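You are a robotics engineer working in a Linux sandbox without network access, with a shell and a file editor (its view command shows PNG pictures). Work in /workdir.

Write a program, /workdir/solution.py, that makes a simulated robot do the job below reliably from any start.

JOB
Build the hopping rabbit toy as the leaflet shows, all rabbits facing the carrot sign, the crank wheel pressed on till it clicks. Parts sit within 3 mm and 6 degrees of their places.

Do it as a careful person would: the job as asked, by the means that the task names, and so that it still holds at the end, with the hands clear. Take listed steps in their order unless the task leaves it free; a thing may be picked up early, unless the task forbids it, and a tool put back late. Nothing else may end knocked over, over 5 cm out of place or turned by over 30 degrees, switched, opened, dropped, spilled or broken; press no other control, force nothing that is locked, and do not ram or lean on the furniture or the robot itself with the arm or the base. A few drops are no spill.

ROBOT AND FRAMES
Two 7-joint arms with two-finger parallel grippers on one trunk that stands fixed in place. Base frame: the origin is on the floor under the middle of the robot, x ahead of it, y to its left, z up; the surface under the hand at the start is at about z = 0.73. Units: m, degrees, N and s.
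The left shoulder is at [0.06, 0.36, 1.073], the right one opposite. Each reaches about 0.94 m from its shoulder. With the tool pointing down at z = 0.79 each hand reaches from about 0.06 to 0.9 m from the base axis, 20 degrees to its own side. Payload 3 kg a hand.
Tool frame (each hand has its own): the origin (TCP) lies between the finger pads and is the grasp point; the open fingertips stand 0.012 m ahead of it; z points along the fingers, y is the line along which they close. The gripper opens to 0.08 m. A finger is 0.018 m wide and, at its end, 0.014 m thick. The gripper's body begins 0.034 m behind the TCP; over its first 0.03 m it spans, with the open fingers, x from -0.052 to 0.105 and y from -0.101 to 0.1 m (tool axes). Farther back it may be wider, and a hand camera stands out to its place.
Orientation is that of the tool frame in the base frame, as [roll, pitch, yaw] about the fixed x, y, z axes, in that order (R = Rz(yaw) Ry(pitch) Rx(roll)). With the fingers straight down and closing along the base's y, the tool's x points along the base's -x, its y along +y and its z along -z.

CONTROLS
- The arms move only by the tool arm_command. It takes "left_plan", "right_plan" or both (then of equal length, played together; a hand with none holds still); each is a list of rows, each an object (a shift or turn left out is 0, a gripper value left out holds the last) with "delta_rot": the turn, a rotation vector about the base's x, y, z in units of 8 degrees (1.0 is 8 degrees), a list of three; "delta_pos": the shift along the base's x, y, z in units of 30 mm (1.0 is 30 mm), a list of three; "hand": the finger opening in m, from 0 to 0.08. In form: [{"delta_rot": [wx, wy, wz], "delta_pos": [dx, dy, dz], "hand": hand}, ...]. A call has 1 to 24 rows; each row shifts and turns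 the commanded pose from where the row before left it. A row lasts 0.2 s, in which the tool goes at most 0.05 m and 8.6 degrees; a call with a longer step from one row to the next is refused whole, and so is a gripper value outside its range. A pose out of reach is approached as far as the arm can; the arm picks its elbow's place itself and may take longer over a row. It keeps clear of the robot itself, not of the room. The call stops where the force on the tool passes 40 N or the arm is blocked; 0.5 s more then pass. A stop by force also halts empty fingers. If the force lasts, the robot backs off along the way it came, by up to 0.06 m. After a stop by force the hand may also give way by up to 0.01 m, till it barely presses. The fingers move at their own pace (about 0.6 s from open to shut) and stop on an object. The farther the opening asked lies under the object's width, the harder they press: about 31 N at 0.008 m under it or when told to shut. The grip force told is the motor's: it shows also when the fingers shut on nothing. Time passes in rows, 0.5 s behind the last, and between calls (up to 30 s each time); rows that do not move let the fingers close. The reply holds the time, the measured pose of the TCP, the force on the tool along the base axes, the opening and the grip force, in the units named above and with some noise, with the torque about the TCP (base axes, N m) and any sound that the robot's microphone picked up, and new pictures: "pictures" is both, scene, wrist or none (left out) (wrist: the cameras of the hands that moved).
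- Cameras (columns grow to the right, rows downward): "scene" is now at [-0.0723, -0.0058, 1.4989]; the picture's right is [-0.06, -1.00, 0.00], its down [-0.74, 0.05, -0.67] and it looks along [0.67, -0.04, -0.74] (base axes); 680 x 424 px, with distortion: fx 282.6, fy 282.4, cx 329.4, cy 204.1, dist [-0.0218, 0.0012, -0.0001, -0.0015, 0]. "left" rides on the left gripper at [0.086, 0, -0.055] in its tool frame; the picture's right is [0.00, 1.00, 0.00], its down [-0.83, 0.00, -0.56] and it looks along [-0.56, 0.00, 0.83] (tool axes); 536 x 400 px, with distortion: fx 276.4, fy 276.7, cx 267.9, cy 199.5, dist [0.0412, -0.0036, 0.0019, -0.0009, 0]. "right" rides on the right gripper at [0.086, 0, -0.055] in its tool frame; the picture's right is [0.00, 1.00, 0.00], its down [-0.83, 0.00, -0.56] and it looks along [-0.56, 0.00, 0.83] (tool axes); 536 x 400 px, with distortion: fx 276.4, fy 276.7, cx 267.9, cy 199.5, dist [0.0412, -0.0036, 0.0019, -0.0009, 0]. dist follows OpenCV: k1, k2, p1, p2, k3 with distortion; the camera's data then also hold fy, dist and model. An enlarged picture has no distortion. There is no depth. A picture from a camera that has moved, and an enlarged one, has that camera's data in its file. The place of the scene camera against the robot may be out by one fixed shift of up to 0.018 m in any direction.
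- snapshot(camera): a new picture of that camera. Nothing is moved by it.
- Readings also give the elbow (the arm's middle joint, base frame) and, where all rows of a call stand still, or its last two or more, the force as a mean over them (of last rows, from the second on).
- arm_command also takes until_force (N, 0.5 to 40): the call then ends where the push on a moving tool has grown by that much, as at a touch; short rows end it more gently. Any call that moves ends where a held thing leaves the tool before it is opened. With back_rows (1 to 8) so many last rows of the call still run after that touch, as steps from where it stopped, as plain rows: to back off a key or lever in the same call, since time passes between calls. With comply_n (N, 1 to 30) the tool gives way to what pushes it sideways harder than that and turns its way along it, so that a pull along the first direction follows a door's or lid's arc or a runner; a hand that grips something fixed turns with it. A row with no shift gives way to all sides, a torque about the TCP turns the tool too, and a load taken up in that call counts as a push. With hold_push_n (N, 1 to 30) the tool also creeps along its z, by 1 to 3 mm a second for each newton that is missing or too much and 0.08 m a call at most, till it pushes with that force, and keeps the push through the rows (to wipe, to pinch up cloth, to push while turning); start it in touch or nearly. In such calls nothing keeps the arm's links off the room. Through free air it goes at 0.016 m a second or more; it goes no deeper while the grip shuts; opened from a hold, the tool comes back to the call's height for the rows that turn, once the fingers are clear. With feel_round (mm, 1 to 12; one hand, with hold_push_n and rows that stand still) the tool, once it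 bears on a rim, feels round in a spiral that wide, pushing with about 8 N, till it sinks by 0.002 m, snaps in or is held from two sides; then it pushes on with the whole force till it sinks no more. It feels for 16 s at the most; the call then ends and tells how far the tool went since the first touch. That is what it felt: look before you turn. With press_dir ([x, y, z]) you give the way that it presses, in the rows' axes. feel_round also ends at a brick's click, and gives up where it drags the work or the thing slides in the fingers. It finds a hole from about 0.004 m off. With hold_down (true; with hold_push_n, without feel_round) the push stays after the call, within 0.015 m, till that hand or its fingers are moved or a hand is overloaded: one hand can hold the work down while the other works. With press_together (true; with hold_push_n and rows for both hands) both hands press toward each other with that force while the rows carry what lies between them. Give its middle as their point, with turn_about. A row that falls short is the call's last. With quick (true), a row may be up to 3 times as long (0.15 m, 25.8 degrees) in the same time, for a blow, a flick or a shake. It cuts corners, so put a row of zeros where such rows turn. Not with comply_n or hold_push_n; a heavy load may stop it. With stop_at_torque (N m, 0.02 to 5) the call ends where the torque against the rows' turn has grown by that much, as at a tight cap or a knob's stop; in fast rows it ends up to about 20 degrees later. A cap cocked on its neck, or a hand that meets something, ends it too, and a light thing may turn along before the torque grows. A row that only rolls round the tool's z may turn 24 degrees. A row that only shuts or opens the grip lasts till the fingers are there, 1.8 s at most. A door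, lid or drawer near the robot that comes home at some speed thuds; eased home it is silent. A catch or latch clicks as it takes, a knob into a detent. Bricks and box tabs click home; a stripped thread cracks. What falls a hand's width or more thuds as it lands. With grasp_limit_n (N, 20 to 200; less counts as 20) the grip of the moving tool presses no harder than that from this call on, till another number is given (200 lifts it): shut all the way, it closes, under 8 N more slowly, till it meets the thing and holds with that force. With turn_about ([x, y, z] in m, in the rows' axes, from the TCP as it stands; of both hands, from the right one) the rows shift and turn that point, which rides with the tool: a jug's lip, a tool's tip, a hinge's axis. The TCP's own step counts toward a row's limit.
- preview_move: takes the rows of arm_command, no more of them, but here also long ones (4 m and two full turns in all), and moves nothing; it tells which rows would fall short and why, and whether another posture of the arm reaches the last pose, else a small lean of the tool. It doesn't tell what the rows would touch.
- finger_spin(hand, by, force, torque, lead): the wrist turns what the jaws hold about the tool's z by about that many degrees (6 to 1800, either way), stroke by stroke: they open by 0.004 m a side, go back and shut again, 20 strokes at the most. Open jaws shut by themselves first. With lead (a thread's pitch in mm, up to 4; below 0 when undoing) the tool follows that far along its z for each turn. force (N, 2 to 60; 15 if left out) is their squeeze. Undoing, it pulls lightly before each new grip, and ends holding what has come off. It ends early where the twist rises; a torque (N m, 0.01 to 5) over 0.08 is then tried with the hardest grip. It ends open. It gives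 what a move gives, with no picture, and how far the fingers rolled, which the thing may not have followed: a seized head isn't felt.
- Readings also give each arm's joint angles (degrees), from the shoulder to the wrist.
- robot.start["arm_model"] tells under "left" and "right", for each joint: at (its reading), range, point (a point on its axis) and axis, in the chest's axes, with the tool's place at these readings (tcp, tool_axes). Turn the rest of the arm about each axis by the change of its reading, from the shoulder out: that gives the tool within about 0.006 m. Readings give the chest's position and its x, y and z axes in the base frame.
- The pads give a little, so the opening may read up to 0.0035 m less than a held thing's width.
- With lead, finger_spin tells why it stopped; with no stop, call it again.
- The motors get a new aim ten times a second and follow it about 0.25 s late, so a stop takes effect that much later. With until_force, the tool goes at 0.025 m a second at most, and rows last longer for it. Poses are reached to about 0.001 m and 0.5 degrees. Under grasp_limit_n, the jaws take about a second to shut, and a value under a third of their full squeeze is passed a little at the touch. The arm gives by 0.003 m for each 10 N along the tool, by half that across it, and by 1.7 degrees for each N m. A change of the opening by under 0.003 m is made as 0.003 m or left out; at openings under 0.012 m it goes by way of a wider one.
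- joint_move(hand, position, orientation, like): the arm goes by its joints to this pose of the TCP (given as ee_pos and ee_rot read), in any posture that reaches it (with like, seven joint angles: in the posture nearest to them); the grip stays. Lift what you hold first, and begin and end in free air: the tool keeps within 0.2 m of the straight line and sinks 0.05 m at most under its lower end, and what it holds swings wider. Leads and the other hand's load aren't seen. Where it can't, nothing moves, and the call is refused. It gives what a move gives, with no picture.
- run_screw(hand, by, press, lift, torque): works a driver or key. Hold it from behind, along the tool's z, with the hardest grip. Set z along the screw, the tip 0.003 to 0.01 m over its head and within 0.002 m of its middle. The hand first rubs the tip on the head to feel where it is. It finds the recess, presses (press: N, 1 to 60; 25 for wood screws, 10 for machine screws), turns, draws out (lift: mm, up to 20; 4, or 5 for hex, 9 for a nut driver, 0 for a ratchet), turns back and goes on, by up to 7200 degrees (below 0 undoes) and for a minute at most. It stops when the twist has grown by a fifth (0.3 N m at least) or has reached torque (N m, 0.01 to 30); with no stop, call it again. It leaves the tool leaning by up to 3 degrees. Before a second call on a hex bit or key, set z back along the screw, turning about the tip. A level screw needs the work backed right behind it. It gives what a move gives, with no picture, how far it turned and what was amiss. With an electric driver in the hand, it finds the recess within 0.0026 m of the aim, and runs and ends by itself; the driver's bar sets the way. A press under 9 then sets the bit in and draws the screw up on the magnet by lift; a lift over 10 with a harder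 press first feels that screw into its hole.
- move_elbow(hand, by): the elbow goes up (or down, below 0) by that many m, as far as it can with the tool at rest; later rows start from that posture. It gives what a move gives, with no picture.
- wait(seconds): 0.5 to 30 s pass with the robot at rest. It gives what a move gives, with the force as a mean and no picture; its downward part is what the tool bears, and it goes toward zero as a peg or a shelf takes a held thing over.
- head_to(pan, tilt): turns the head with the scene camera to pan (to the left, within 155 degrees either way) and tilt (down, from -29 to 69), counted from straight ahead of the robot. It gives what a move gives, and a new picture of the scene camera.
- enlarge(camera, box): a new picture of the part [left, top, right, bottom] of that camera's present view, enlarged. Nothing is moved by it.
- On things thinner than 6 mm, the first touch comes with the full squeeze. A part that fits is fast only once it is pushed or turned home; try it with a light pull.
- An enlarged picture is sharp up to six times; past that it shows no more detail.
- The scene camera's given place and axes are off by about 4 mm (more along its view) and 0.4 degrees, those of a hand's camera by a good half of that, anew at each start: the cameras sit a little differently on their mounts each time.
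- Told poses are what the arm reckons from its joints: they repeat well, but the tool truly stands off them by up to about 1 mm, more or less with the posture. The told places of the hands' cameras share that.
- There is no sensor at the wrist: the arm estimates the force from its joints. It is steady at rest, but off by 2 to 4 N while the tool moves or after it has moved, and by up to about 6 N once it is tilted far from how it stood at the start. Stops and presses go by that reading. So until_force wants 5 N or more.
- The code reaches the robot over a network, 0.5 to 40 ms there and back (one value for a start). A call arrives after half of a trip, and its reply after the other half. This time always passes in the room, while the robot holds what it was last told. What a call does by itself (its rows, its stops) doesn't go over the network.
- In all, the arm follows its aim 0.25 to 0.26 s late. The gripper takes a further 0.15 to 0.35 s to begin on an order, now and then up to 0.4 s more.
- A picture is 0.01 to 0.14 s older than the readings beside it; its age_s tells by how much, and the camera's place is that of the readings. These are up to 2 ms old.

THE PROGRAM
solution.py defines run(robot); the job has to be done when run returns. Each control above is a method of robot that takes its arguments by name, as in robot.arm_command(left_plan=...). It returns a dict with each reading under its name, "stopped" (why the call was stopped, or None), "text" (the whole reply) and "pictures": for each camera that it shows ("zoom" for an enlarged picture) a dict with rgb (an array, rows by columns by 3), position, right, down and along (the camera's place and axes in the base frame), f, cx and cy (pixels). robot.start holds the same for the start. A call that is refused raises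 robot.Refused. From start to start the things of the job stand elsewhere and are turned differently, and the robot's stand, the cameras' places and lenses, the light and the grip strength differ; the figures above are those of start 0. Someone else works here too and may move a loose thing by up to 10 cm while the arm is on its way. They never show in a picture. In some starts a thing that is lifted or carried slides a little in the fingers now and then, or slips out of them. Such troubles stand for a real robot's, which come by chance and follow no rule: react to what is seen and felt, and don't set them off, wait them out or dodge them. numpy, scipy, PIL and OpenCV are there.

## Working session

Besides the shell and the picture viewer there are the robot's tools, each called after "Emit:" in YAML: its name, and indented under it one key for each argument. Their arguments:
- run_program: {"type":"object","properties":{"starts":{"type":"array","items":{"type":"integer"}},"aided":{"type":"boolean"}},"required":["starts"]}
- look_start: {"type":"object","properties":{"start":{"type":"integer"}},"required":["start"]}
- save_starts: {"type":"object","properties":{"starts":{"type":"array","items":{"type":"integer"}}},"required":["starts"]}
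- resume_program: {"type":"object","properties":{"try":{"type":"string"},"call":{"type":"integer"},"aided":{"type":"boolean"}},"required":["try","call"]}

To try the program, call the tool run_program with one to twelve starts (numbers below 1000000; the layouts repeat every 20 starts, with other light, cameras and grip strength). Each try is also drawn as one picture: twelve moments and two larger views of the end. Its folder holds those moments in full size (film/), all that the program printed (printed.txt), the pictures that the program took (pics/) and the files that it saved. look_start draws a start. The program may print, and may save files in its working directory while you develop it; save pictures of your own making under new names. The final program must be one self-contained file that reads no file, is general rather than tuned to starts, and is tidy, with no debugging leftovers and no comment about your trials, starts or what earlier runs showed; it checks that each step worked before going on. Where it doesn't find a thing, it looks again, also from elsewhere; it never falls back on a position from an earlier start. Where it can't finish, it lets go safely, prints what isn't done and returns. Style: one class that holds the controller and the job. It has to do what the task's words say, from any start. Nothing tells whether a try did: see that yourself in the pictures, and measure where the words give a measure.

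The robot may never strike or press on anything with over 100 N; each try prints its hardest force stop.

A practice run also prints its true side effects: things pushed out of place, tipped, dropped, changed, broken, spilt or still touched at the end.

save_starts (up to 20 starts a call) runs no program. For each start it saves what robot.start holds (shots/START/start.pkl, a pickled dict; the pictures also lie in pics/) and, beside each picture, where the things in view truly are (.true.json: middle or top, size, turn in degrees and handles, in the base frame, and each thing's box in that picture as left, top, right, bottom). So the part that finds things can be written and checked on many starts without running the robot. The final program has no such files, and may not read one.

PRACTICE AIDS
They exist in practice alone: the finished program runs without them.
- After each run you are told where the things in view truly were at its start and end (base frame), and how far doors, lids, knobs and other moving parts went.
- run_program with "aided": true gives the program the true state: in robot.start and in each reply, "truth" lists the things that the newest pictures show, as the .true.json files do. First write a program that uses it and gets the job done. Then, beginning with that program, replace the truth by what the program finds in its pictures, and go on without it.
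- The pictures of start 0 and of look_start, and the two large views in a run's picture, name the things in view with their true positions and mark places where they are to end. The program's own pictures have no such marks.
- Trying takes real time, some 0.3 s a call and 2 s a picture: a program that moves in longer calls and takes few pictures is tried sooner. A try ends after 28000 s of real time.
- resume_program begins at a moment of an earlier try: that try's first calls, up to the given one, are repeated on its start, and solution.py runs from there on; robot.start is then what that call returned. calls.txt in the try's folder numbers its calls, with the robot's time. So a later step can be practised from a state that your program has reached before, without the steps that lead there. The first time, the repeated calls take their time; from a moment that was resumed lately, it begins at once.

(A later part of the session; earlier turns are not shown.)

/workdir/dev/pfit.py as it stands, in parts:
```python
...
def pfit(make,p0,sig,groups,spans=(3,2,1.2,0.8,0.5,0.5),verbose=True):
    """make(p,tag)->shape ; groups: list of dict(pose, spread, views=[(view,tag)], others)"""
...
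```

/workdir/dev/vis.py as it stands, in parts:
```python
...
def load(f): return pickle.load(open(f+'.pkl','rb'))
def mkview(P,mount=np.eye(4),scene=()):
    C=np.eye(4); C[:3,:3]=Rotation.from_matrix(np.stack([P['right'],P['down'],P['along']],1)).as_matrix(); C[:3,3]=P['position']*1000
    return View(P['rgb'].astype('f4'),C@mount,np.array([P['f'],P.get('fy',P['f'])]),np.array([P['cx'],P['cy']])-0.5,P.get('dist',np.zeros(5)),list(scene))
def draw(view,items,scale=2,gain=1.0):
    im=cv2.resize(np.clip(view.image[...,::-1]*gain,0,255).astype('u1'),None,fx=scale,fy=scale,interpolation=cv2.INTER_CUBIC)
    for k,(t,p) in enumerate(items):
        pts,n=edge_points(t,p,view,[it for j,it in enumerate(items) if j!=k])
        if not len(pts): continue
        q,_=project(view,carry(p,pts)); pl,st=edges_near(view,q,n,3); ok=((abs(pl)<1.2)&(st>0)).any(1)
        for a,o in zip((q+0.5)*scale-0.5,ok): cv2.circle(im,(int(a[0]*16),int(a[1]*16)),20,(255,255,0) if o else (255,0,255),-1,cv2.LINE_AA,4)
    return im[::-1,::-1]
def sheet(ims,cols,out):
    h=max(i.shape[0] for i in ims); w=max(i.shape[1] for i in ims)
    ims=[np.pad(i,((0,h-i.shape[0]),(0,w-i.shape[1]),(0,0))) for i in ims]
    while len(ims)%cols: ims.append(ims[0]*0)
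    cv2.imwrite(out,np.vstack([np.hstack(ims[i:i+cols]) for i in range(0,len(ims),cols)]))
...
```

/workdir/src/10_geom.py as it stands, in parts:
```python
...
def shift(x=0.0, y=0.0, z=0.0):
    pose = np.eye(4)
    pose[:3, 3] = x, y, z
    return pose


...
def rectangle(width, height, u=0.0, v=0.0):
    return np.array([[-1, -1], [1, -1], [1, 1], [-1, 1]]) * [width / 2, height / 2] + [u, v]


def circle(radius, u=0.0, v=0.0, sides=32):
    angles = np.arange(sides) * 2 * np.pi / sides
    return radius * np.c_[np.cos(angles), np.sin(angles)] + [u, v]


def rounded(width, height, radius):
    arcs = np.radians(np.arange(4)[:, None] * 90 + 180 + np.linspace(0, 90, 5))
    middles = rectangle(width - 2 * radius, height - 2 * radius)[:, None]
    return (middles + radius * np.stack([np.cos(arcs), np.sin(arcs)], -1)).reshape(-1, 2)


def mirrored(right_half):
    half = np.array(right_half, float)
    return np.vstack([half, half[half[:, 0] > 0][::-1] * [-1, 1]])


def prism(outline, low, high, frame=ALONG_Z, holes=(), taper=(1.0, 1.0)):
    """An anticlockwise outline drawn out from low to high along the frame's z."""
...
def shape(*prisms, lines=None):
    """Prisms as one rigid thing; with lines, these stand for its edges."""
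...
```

View /workdir/pics/t.png

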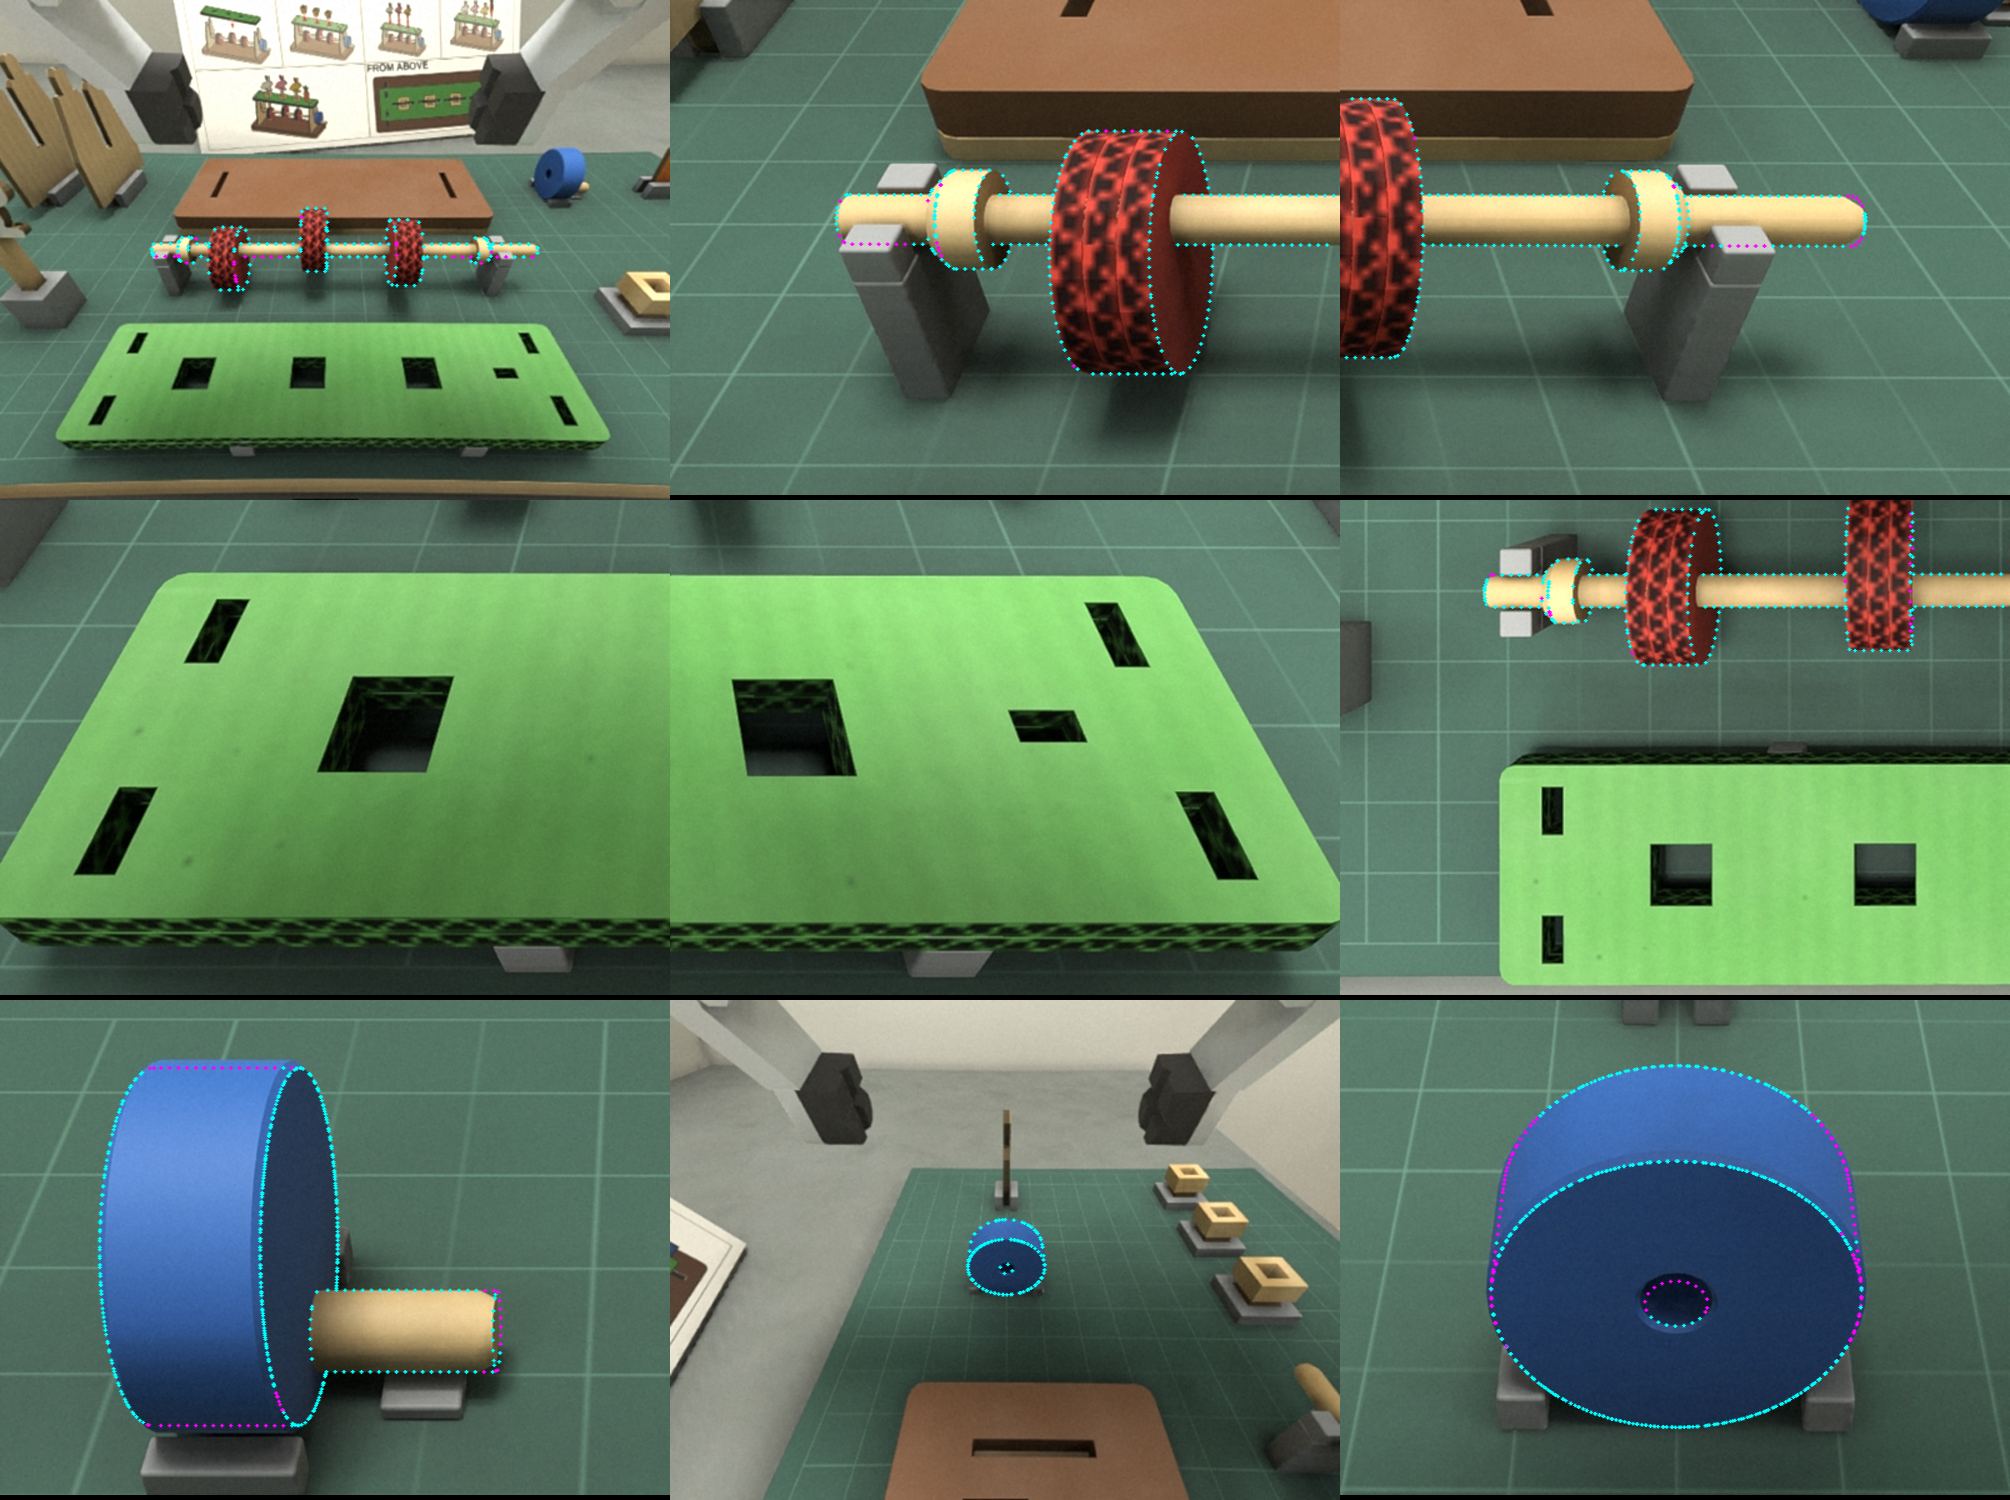

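```bash
cd /workdir && cat > dev/m2.py <<'EOF'
exec(open('dev/pfit.py').read())
B=shift(615,-50,750); r='runs/005_start0/'
def crank(p,tag):
    R=p['R'];T=p['T'];c=p['c']
    return shape(prism(circle(R,sides=48),-T+c,-c,ALONG_Y),prism(circle(R,sides=48),-c,0,ALONG_Y,holes=[circle(p['h'])],taper=(1,1-c/R)),prism(circle(R,sides=48),-T,-T+c,ALONG_Y,taper=(1-c/R,1)),prism(circle(p['hr'],0,p['hz']),-p['L']+1,-T,ALONG_Y),prism(circle(p['hr'],0,p['hz']),-p['L'],-p['L']+1,ALONG_Y,taper=(.8,1)))
G=[dict(pose=B@shift(70,-188.5,22),spread=np.array([2,3,2,.3,1,.3]),views=[(mkview(load(r+n)),0)],others=[(HOLDERS,B)]) for n in ('e0','e1','f0','f1')]
p=pfit(crank,dict(R=21.5,T=17,c=.9,h=5,hr=5,hz=-14,L=39),dict(c=.001,R=.001,h=.001),G,spans=(5,3,2,1.2,.8,.5,.5))
p=pfit(crank,p,dict(c=.1,R=.001,h=.1),G,spans=(.5,.4,.3))
ims=[draw(g['views'][0][0],[(crank(p,0),g['pose'])],1.25) for g in G[1::2]]
def deck(p,tag):
    return shape(prism(rounded(58,228,p['r']),0,10,holes=([rectangle(p['sx'],p['sy'],x,y) for x in (p['X'],-p['X']) for y in (p['Y'],-p['Y'])]+[rectangle(p['h'],p['h'],0,p['y%d'%i]) for i in range(3)]+[rectangle(p['cx'],p['cy'],0,p['cY'])])))
G=[dict(pose=B@shift(-122,0,10),spread=np.array([2,3,2,.3,.3,.3]),views=[(mkview(load(r+n)),0) for n in ns],others=[(HOLDERS,B)]) for ns in (('c0','c3','c4'),('h0','h1','h2','h3','h4'))]
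p=pfit(deck,dict(r=4,sx=12.6,sy=5.6,X=17,Y=100,h=16.4,y0=66,y1=12,y2=-42,cx=5.4,cy=10.4,cY=-82),{},G)
ims+=[draw(G[0]['views'][1][0],[(deck(p,0),G[0]['pose'])],1.25)]
def plinth(p,tag):
    return shape(prism(rounded(100,250,p['r']),0,18,holes=[rectangle(p['sx'],p['sy'],0,y) for y in (p['Y'],-p['Y'])]))
G=[dict(pose=B@shift(60,0,0),spread=np.array([2,3,2,.3,.3,.3]),views=[(mkview(load(r+n)),0) for n in ns],others=[(HOLDERS,B),(SHAFT,B@shift(-45,0,30))]) for ns in (('c0','c1','c2'),('h0','h1','h2','h3','h4'),('g0','g1','g2','g3'),('b0','b1','b2','b3'),('f0',))]
p=pfit(plinth,dict(r=6,sx=44.5,sy=5.5,Y=100),{},G)
ims+=[draw(G[1]['views'][1][0],[(plinth(p,0),G[1]['pose'])],1.25)]
def wall(p,tag):
    return shape(prism(mirrored([(p['a'],0),(p['b'],p['c']),(p['b'],p['d']),(40,p['d']),(40,p['e']),(p['f'],p['g']),(p['h'],p['g']),(p['h'],p['i']),(p['j'],108),(p['k'],108),(p['l'],p['i']),(p['l'],p['g']),(p['m'],p['g']),(p['n'],p['o']),(p['n'],p['q'])]),-p['t']/2,p['t']/2,ALONG_Y))
G=[dict(pose=B@shift(70,y,0),spread=np.array([2,3,2,.3,.3,.3]),views=[(mkview(load(r+n)),0) for n in ns],others=[(HOLDERS,B),(WALL,B@shift(70,435-y,0))]) for y in (190,245) for ns in (('a0','a1','a2'),('g0','g1','g2','g3'),('b0','b1','b2','b3'))]
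p=pfit(wall,dict(a=19.5,b=22,c=3.5,d=11,e=51,f=29,g=93,h=23,i=104.5,j=20.5,k=13.5,l=11,m=7.8,n=4.3,o=89,q=45,t=5),{},G)
ims+=[draw(G[k]['views'][1][0],[(wall(p,0),G[k]['pose'])],1.25) for k in (1,2)]
sheet(ims,3,'pics/t.png')
EOF
time python dev/m2.py
```

```text
match 0.831 1897
{'R': (21.5, 0.0), 'T': (17.17, 0.02), 'c': (0.9, 0.0), 'h': (5.0, 0.0), 'hr': (4.92, 0.01), 'hz': (-13.64, 0.09), 'L': (39.72, 0.04)}
   [-0.99 -0.38 -0.3  -0.01  0.75 -0.25]
   [-4.17 -1.56  2.83  0.18  0.19 -0.02]
   [-0.43  2.25  1.48  0.14 -0.   -0.02]
   [-0.49  2.94  2.06  0.41  0.19 -0.14]
match 0.852 1894
{'R': (21.5, 0.0), 'T': (16.99, 0.02), 'c': (0.79, 0.01), 'h': (4.72, 0.02), 'hr': (4.92, 0.01), 'hz': (-13.71, 0.08), 'L': (39.57, 0.04)}
   [-0.86 -0.55  0.75 -0.07  0.25 -0.04]
   [ 0.04 -0.14 -0.03 -0.01 -0.38 -0.07]
   [-0.01  0.02  0.06  0.04 -0.03 -0.02]
   [ 0.   -0.11 -0.02 -0.01  0.19 -0.02]
match 0.961 3089
{'r': (4.36, 0.08), 'sx': (12.67, 0.03), 'sy': (5.68, 0.02), 'X': (16.96, 0.02), 'Y': (99.95, 0.02), 'h': (16.39, 0.02), 'y0': (65.91, 0.03), 'y1': (12.08, 0.05), 'y2': (-41.95, 0.03), 'cx': (5.32, 0.06), 'cy': (10.39, 0.07), 'cY': (-81.95, 0.04)}
   [-0.7   1.01 -0.19  0.09 -0.03 -0.1 ]
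   [-0.4   0.9  -0.09 -0.07  0.65  0.03]
match 0.726 2705
{'r': (5.5, 0.12), 'sx': (44.91, 0.11), 'sy': (4.06, 0.04), 'Y': (100.79, 0.03)}
   [-0.56  0.61 -0.64  0.22 -0.13  0.08]
   [-0.15  0.99 -2.55 -0.05 -1.7   0.04]
   [-0.47  1.45 -0.86  0.16  0.18 -0.04]
   [ 1.1   1.17  3.96 -0.12 -0.62  0.01]
   [-0.14  1.28 -0.3   0.17 -0.01 -0.12]
match 0.736 2935
{'a': (19.45, 1.82), 'b': (22.8, 0.09), 'c': (3.11, 0.45), 'd': (6.02, 0.19), 'e': (51.46, 0.16), 'f': (28.97, 0.04), 'g': (93.47, 0.03), 'h': (23.12, 0.03), 'i': (104.99, 0.05), 'j': (20.95, 0.06), 'k': (13.15, 0.05), 'l': (11.03, 0.02), 'm': (7.93, 0.04), 'n': (4.33, 0.01), 'o': (89.43, 0.06), 'q': (46.03, 0.08), 't': (4.19, 0.04)}
   [0.69 1.72 1.31 0.24 0.01 0.29]
   [ 0.8   2.39 -1.87 -0.    0.12  0.05]
   [ 0.26 -1.84  1.62 -0.1  -0.03 -0.03]
   [-0.76  1.38 -0.07  0.29 -0.01 -0.16]
   [-0.44  0.11 -1.58  0.    0.03 -0.02]
   [ 0.92 -1.42  1.36  0.45 -0.39  0.52]
real	0m3.595s
user	0m6.281s
sys	0m0.159s
```

View /workdir/pics/t.png

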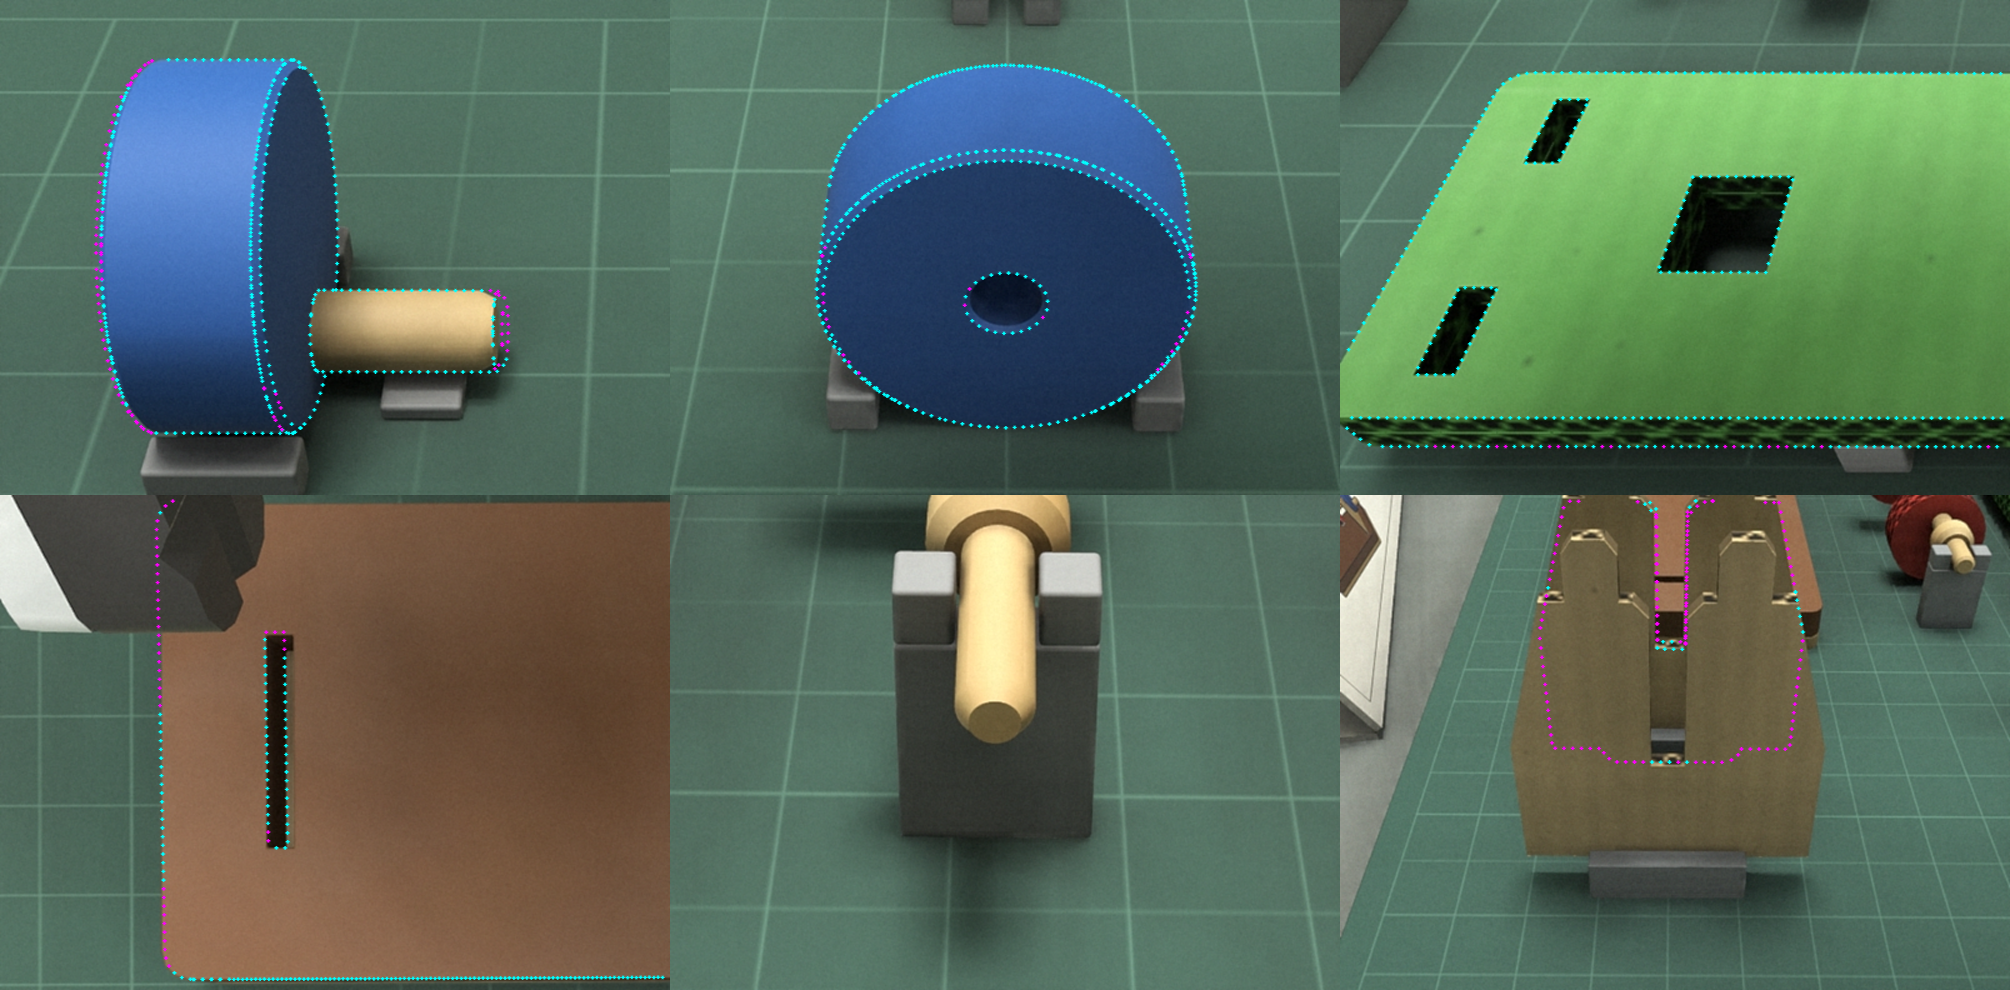

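```bash
cd /workdir && cat dev/e7.py; cat runs/010_start12/printed.txt | cut -c1-200 | head -70; cat dev/e4.py; cat runs/006_start0/printed.txt | cut -c1-220| head -50
```

```text
def run(robot):
    d=Dev(robot)
    d.move('right',[0.45,-0.45,1.05],DOWN)
    d.move('left',[0.68,0.1,0.95],DOWN); d.w()
    p0=np.array([0.68,0.1,0.95]); d.fine('left',p0,DOWN,1)
    p0=d.pose('left')[0]; c=np.zeros(3)
    def st(v,n=1,w=[0,0,0],**kw):
        nonlocal c
        v=np.array(v,float); c=c+v
        d.last=robot.arm_command(left_plan=[{'delta_pos':list(v/30/n),'delta_rot':list(np.array(w)/8/n)}]*n,**kw); a=d.err('left',p0,DOWN)[0]; d.w(); e=d.err('left',p0,DOWN)
        print('cmd',np.round(c,2),'got',a,e[0],'err',np.round(e[0]-c,1),e[1],d.last['left_joint angles'])
    for i in range(16): st([0,0.15,0])
    for i in range(16): st([0,-0.15,0])
    for i in range(8): st([0,0,-3])
    for i in range(8): st([0,0,3],4)
    for i in range(6): st([0,0,-3],4,until_force=10)
    for i in range(10): st([0,0,0],1,[0.1,0,0])
    for th in (0,20,30,40):
        R=rot('y',-th)@DOWN
        d.move('left',[0.6,0.0,0.97],R); d.move('left',[0.80,-0.17,0.95],R); d.w()
        print(th,d.last['left_ee_pos'],d.last['left_ee_rot'],d.last['left_joint angles'],d.last['stopped'],d.last['left_force'])
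    print(d.last['text'])
    print(robot.preview_move(left_plan=[{'delta_pos':[1,0,0]}]*3))
cmd [0.   0.15 0.  ] got [0. 0. 0.] [0. 0. 0.] err [ 0.  -0.2  0. ] [ 0. -0. -0.] [16.1, 28.8, 7.7, 96.6, -4.5, 54.9, 25.4]
cmd [0.  0.3 0. ] got [0. 0. 0.] [0. 0. 0.] err [ 0.  -0.3  0. ] [ 0. -0. -0.] [16.1, 28.8, 7.7, 96.6, -4.5, 54.9, 25.4]
cmd [0.   0.45 0.  ] got [0. 0. 0.] [0. 0. 0.] err [ 0.  -0.4  0. ] [ 0. -0. -0.] [16.1, 28.8, 7.7, 96.6, -4.5, 54.9, 25.4]
cmd [0.  0.6 0. ] got [0. 0. 0.] [0. 0. 0.] err [ 0.  -0.6  0. ] [ 0. -0. -0.] [16.1, 28.8, 7.7, 96.6, -4.5, 54.9, 25.4]
cmd [0.   0.75 0.  ] got [0.1 0.  0. ] [0. 0. 0.] err [ 0.  -0.8  0. ] [ 0. -0. -0.] [16.1, 28.8, 7.7, 96.6, -4.5, 54.9, 25.4]
cmd [0.  0.9 0. ] got [0. 0. 0.] [0. 0. 0.] err [ 0.  -0.9  0. ] [ 0. -0. -0.] [16.1, 28.8, 7.7, 96.6, -4.5, 54.9, 25.4]
cmd [0.   1.05 0.  ] got [0. 0. 0.] [0. 0. 0.] err [ 0. -1.  0.] [ 0. -0. -0.] [16.1, 28.8, 7.7, 96.6, -4.5, 54.9, 25.4]
cmd [0.  1.2 0. ] got [0. 0. 0.] [0. 0. 0.] err [ 0.  -1.2  0. ] [ 0. -0. -0.] [16.1, 28.8, 7.7, 96.6, -4.5, 54.9, 25.4]
cmd [0.   1.35 0.  ] got [0.1 0.  0. ] [0.  0.1 0. ] err [ 0.  -1.2  0. ] [ 0. -0. -0.] [16.1, 28.8, 7.7, 96.6, -4.5, 54.9, 25.4]
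cmd [0.  1.5 0. ] got [-0.2  1.1  0.3] [-0.2  1.1  0.3] err [-0.2 -0.4  0.3] [ 0. -0. -0.] [16.0, 28.7, 7.7, 96.7, -4.5, 54.9, 25.4]
cmd [0.   1.65 0.  ] got [-0.2  1.1  0.3] [-0.2  1.1  0.3] err [-0.2 -0.5  0.3] [ 0. -0. -0.] [16.0, 28.7, 7.7, 96.7, -4.5, 54.9, 25.4]
cmd [0.  1.8 0. ] got [-0.2  1.   0.3] [-0.2  1.1  0.3] err [-0.2 -0.7  0.3] [ 0. -0. -0.] [16.0, 28.7, 7.7, 96.7, -4.5, 54.9, 25.4]
cmd [0.   1.95 0.  ] got [-0.2  1.1  0.3] [-0.2  1.1  0.3] err [-0.2 -0.8  0.3] [ 0. -0. -0.] [16.0, 28.7, 7.7, 96.7, -4.5, 54.9, 25.4]
cmd [0.  2.1 0. ] got [-0.2  1.1  0.3] [-0.2  1.1  0.3] err [-0.2 -1.   0.3] [ 0. -0. -0.] [16.0, 28.7, 7.7, 96.7, -4.5, 54.9, 25.4]
cmd [0.   2.25 0.  ] got [-0.2  1.1  0.3] [-0.2  1.1  0.3] err [-0.2 -1.1  0.3] [ 0. -0. -0.] [16.0, 28.7, 7.7, 96.7, -4.5, 54.9, 25.4]
cmd [0.  2.4 0. ] got [-0.2  1.   0.3] [-0.2  1.1  0.3] err [-0.2 -1.3  0.3] [ 0. -0. -0.] [16.0, 28.7, 7.7, 96.7, -4.5, 54.9, 25.4]
cmd [0.   2.25 0.  ] got [-0.2  1.1  0.3] [-0.2  1.   0.3] err [-0.2 -1.2  0.3] [ 0. -0. -0.] [16.0, 28.7, 7.7, 96.7, -4.5, 54.9, 25.4]
cmd [0.  2.1 0. ] got [-0.2  1.1  0.3] [-0.2  1.1  0.3] err [-0.2 -1.   0.3] [ 0. -0. -0.] [16.0, 28.7, 7.7, 96.7, -4.5, 54.9, 25.4]
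cmd [0.   1.95 0.  ] got [-0.2  1.1  0.3] [-0.2  1.   0.3] err [-0.2 -0.9  0.3] [ 0. -0. -0.] [16.0, 28.7, 7.7, 96.7, -4.5, 54.9, 25.4]
cmd [0.  1.8 0. ] got [-0.2  1.1  0.3] [-0.2  1.1  0.3] err [-0.2 -0.7  0.3] [ 0. -0. -0.] [16.0, 28.7, 7.7, 96.7, -4.5, 54.9, 25.4]
cmd [0.   1.65 0.  ] got [-0.2  1.   0.3] [-0.2  1.1  0.2] err [-0.2 -0.5  0.2] [ 0. -0. -0.] [16.0, 28.7, 7.7, 96.7, -4.5, 54.9, 25.4]
cmd [0.  1.5 0. ] got [-0.2  1.   0.3] [-0.2  1.1  0.3] err [-0.2 -0.4  0.3] [ 0. -0. -0.] [16.0, 28.7, 7.7, 96.7, -4.5, 54.9, 25.4]
cmd [0.   1.35 0.  ] got [-0.2  1.1  0.3] [-0.2  1.   0.3] err [-0.2 -0.4  0.3] [ 0. -0. -0.] [16.0, 28.7, 7.7, 96.7, -4.5, 54.9, 25.4]
cmd [0.  1.2 0. ] got [-0.2  1.1  0.3] [-0.2  1.1  0.3] err [-0.2 -0.1  0.3] [ 0. -0. -0.] [16.0, 28.7, 7.7, 96.7, -4.5, 54.9, 25.4]
cmd [0.   1.05 0.  ] got [0.  0.3 0.2] [0.  0.4 0.1] err [ 0.  -0.7  0.1] [ 0. -0. -0.] [16.1, 28.8, 7.7, 96.6, -4.5, 54.9, 25.4]
cmd [0.  0.9 0. ] got [0.  0.4 0.1] [0.  0.4 0.1] err [ 0.  -0.5  0.1] [ 0. -0. -0.] [16.1, 28.8, 7.7, 96.6, -4.5, 54.9, 25.4]
cmd [0.   0.75 0.  ] got [0.  0.4 0.1] [0.  0.4 0.1] err [ 0.  -0.4  0.1] [ 0. -0. -0.] [16.1, 28.8, 7.7, 96.6, -4.5, 54.9, 25.4]
cmd [0.  0.6 0. ] got [0.  0.4 0.1] [0.  0.4 0.1] err [ 0.  -0.2  0.1] [ 0. -0. -0.] [16.1, 28.8, 7.7, 96.6, -4.5, 54.9, 25.4]
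cmd [0.   0.45 0.  ] got [0.  0.4 0.1] [0.  0.4 0.1] err [ 0.  -0.1  0.1] [ 0. -0. -0.] [16.1, 28.8, 7.7, 96.6, -4.5, 54.9, 25.4]
cmd [0.  0.3 0. ] got [0.  0.4 0.1] [0.  0.4 0.1] err [0.  0.1 0.1] [ 0. -0. -0.] [16.1, 28.8, 7.7, 96.6, -4.5, 54.9, 25.4]
cmd [0.   0.15 0.  ] got [0.  0.4 0.1] [0.  0.4 0.1] err [0.  0.2 0.1] [ 0. -0. -0.] [16.1, 28.8, 7.7, 96.6, -4.5, 54.9, 25.4]
cmd [0. 0. 0.] got [0.  0.4 0.1] [0.  0.4 0.1] err [0.  0.4 0.1] [ 0. -0. -0.] [16.1, 28.8, 7.7, 96.6, -4.5, 54.9, 25.4]
cmd [ 0.  0. -3.] got [ 0.  -0.1 -2.9] [ 0.  -0.1 -2.9] err [ 0.  -0.1  0.1] [ 0. -0. -0.] [16.1, 29.0, 7.7, 96.7, -4.5, 54.6, 25.5]
cmd [ 0.  0. -6.] got [ 0.1  0.  -5.2] [ 0.   0.  -5.3] err [ 0.  -0.   0.7] [ 0. -0. -0.] [16.1, 29.2, 7.6, 96.8, -4.6, 54.3, 25.5]
cmd [ 0.  0. -9.] got [ 0.1  0.  -8.6] [ 0.1  0.1 -8.5] err [0.1 0.1 0.5] [ 0. -0. -0.] [16.2, 29.5, 7.6, 96.9, -4.6, 54.0, 25.5]
cmd [  0.   0. -12.] got [  0.2  -0.2 -12. ] [  0.2  -0.2 -11.8] err [ 0.2 -0.2  0.2] [ 0. -0. -0.] [16.2, 29.8, 7.6, 97.0, -4.6, 53.6, 25.5]
cmd [  0.   0. -15.] got [ -0.7  -0.2 -14. ] [ -0.5   0.  -14.4] err [-0.5 -0.   0.6] [ 0. -0. -0.] [16.2, 29.9, 7.6, 97.2, -4.7, 53.2, 25.6]
cmd [  0.   0. -18.] got [ -0.3   0.  -17.7] [ -0.3   0.  -17.6] err [-0.3 -0.   0.4] [ 0. -0. -0.] [16.2, 30.1, 7.5, 97.3, -4.7, 52.9, 25.6]
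cmd [  0.   0. -21.] got [ -0.3   0.  -21.1] [ -0.3   0.1 -20.7] err [-0.3  0.1  0.3] [ 0. -0. -0.] [16.2, 30.4, 7.5, 97.4, -4.7, 52.6, 25.6]
cmd [  0.   0. -24.] got [ -0.1  -0.2 -23.3] [ -0.1  -0.2 -23.3] err [-0.1 -0.2  0.7] [ 0. -0. -0.] [16.3, 30.6, 7.5, 97.4, -4.8, 52.3, 25.6]
cmd [  0.   0. -21.] got [ -0.2   0.  -20.5] [ -0.2   0.  -20.7] err [-0.2 -0.   0.3] [ 0. -0. -0.] [16.2, 30.4, 7.5, 97.4, -4.7, 52.6, 25.6]
cmd [  0.   0. -18.] got [ -0.5   0.1 -17.3] [ -0.5   0.1 -17.5] err [-0.5  0.1  0.5] [ 0. -0. -0.] [16.2, 30.1, 7.5, 97.3, -4.7, 52.9, 25.6]
cmd [  0.   0. -15.] got [ -0.5   0.1 -14. ] [ -0.6   0.  -14.2] err [-0.6 -0.   0.8] [ 0. -0. -0.] [16.2, 29.8, 7.6, 97.2, -4.7, 53.3, 25.6]
cmd [  0.   0. -12.] got [ -0.4   0.1 -10.6] [ -0.4   0.1 -10.7] err [-0.4  0.1  1.3] [ 0. -0. -0.] [16.2, 29.6, 7.6, 97.1, -4.6, 53.6, 25.5]
cmd [ 0.  0. -9.] got [-0.3  0.2 -7.7] [-0.3  0.2 -7.8] err [-0.3  0.2  1.2] [ 0. -0. -0.] [16.2, 29.4, 7.6, 97.0, -4.6, 54.0, 25.5]
cmd [ 0.  0. -6.] got [-0.6  0.3 -4.5] [-0.5  0.3 -4.6] err [-0.5  0.3  1.4] [ 0. -0. -0.] [16.2, 29.1, 7.6, 96.9, -4.5, 54.3, 25.5]
cmd [ 0.  0. -3.] got [-0.6  0.4 -1. ] [-0.6  0.4 -1.3] err [-0.6  0.4  1.7] [ 0. -0. -0.] [16.1, 28.8, 7.6, 96.8, -4.5, 54.7, 25.4]
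cmd [0. 0. 0.] got [0.  0.  1.9] [0.  0.  1.8] err [ 0.  -0.   1.8] [ 0. -0. -0.] [16.2, 28.7, 7.7, 96.5, -4.4, 55.1, 25.4]
cmd [ 0.  0. -3.] got [-0.1  0.1 -0.9] [ 0.   0.  -0.8] err [ 0.  -0.   2.2] [ 0. -0. -0.] [16.2, 28.9, 7.6, 96.6, -4.5, 54.8, 25.5]
cmd [ 0.  0. -6.] got [ 0.  -0.1 -4.4] [ 0.  -0.1 -4.2] err [ 0.  -0.1  1.8] [ 0. -0. -0.] [16.2, 29.1, 7.6, 96.7, -4.5, 54.5, 25.5]
cmd [ 0.  0. -9.] got [-0.2 -0.3 -7.2] [-0.2 -0.3 -7.1] err [-0.2 -0.3  1.9] [ 0. -0. -0.] [16.2, 29.4, 7.6, 96.8, -4.6, 54.1, 25.5]
cmd [  0.   0. -12.] got [  0.1  -0.4 -10.8] [  0.1  -0.4 -10.7] err [ 0.1 -0.4  1.3] [ 0. -0. -0.] [16.2, 29.7, 7.6, 96.9, -4.6, 53.7, 25.5]
cmd [  0.   0. -15.] got [  0.1  -0.2 -13.9] [  0.2  -0.2 -13.7] err [ 0.2 -0.2  1.3] [ 0. -0. -0.] [16.3, 29.9, 7.5, 97.0, -4.6, 53.4, 25.6]
cmd [  0.   0. -18.] got [  0.   -0.5 -17.3] [  0.   -0.5 -17.1] err [ 0.  -0.5  0.9] [ 0. -0. -0.] [16.3, 30.2, 7.5, 97.2, -4.7, 53.0, 25.6]
cmd [  0.   0. -18.] got [  0.   -0.5 -17.2] [  0.   -0.5 -17.2] err [ 0.  -0.5  0.8] [ 0. -0. -0.] [16.3, 30.2, 7.5, 97.2, -4.7, 53.0, 25.6]
cmd [  0.   0. -18.] got [  0.   -0.5 -17.2] [  0.   -0.5 -17.2] err [ 0.  -0.5  0.8] [ 0. -0. -0.] [16.3, 30.2, 7.5, 97.2, -4.7, 53.0, 25.6]
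cmd [  0.   0. -18.] got [  0.   -0.5 -17.2] [  0.   -0.5 -17.2] err [ 0.  -0.5  0.8] [ 0. -0. -0.] [16.3, 30.2, 7.5, 97.2, -4.7, 53.0, 25.6]
cmd [  0.   0. -18.] got [  0.   -0.7 -17.2] [  0.   -0.6 -17.2] err [ 0.  -0.6  0.8] [ 0.5  0.1 -0. ] [16.6, 30.3, 7.3, 96.9, -5.1, 53.4, 26.0]
cmd [  0.   0. -18.] got [  0.   -0.6 -17.2] [  0.   -0.6 -17.2] err [ 0.  -0.6  0.8] [ 0.5  0.1 -0. ] [16.6, 30.3, 7.3, 96.9, -5.1, 53.4, 26.0]
cmd [  0.   0. -18.] got [  0.   -0.6 -17.2] [  0.   -0.6 -17.2] err [ 0.  -0.6  0.8] [ 0.5  0.1 -0. ] [16.6, 30.3, 7.3, 96.9, -5.1, 53.4, 26.0]
cmd [  0.   0. -18.] got [  0.   -0.6 -17.2] [  0.   -0.6 -17.2] err [ 0.  -0.6  0.8] [ 0.5  0.1 -0. ] [16.6, 30.3, 7.3, 96.9, -5.1, 53.4, 26.0]
cmd [  0.   0. -18.] got [  0.   -0.6 -17.2] [  0.   -0.6 -17.2] err [ 0.  -0.6  0.8] [ 0.5  0.1 -0. ] [16.6, 30.3, 7.3, 96.9, -5.1, 53.4, 26.0]
cmd [  0.   0. -18.] got [  0.   -0.7 -17.2] [  0.   -0.7 -17.2] err [ 0.  -0.7  0.8] [ 1.   0.1 -0. ] [16.8, 30.4, 7.1, 96.7, -5.6, 53.7, 26.3]
cmd [  0.   0. -18.] got [  0.   -0.7 -17.2] [  0.   -0.7 -17.2] err [ 0.  -0.7  0.8] [ 1.   0.1 -0. ] [16.8, 30.4, 7.1, 96.7, -5.6, 53.7, 26.3]
0 [0.7166, -0.0996, 0.9578] [-179.9, -0.1, -179.7] [32.9, 68.9, 7.8, 25.4, -7.2, 85.9, 36.5] None [-0.4, 0.0, -1.5]
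20 [0.761, -0.1371, 0.9531] [179.9, 20.3, 179.8] [37.6, 69.7, 0.3, 29.6, -13.8, 65.1, 41.5] None [-0.5, 0.7, -0.5]
30 [0.7786, -0.1515, 0.9523] [180.0, 30.1, -180.0] [39.4, 73.9, -3.2, 25.5, -18.1, 57.9, 45.8] None [0.7, -0.5, 0.2]
40 [0.7927, -0.1637, 0.9506] [180.0, 40.2, -179.9] [41.3, 75.6, -8.5, 26.5, -23.0, 48.9, 52.3] None [-0.1, -1.1, 0.6]
clock: 151.2
left_ee_pos: [0.7927, -0.1637, 0.9506]
def run(robot):
    d=Dev(robot)
    B=np.array([0.615,-0.05,0])
    def P(x,y,z): return B+[x,y,z]
    d.move('left',[0.45,0.42,1.05],DOWN)
    for j,(t,R) in enumerate(((P(-0.12,-0.05,0.77),DOWN),(P(-0.12,0.0,0.77),rot('z',-90)@DOWN))):
        d.look('right',t,R,0.2)
        for i in range(9):
            z=d.zoom('right',[200,150,334,250],'w%d_%d'%(j,i))
            r=d.last
            print(r['clock'],r['right_ee_pos'],r['right_ee_rot'],z['position'],z['along'],z['right'],z['age_s'],r['chest position'],r['right_force'])
            if i>=1: d.last=robot.wait(seconds=0.5 if i<6 else 3)
    print(d.last['text'])
look right [ 0.469 -0.1    0.881] [0.4688, -0.1001, 0.8804] [-179.9, 0.1, -180.0] [20.6, 8.5, 11.5, 140.5, -3.5, 31.2, 35.0]
Traceback (most recent call last):
  File "solution.py", line 57, in run
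    print(r['clock'],r['right_ee_pos'],r['right_ee_rot'],z['position'],z['along'],z['right'],z['age_s'],r['chest position'],r['right_force'])
          ~^^^^^^^^^
KeyError: 'clock'
```

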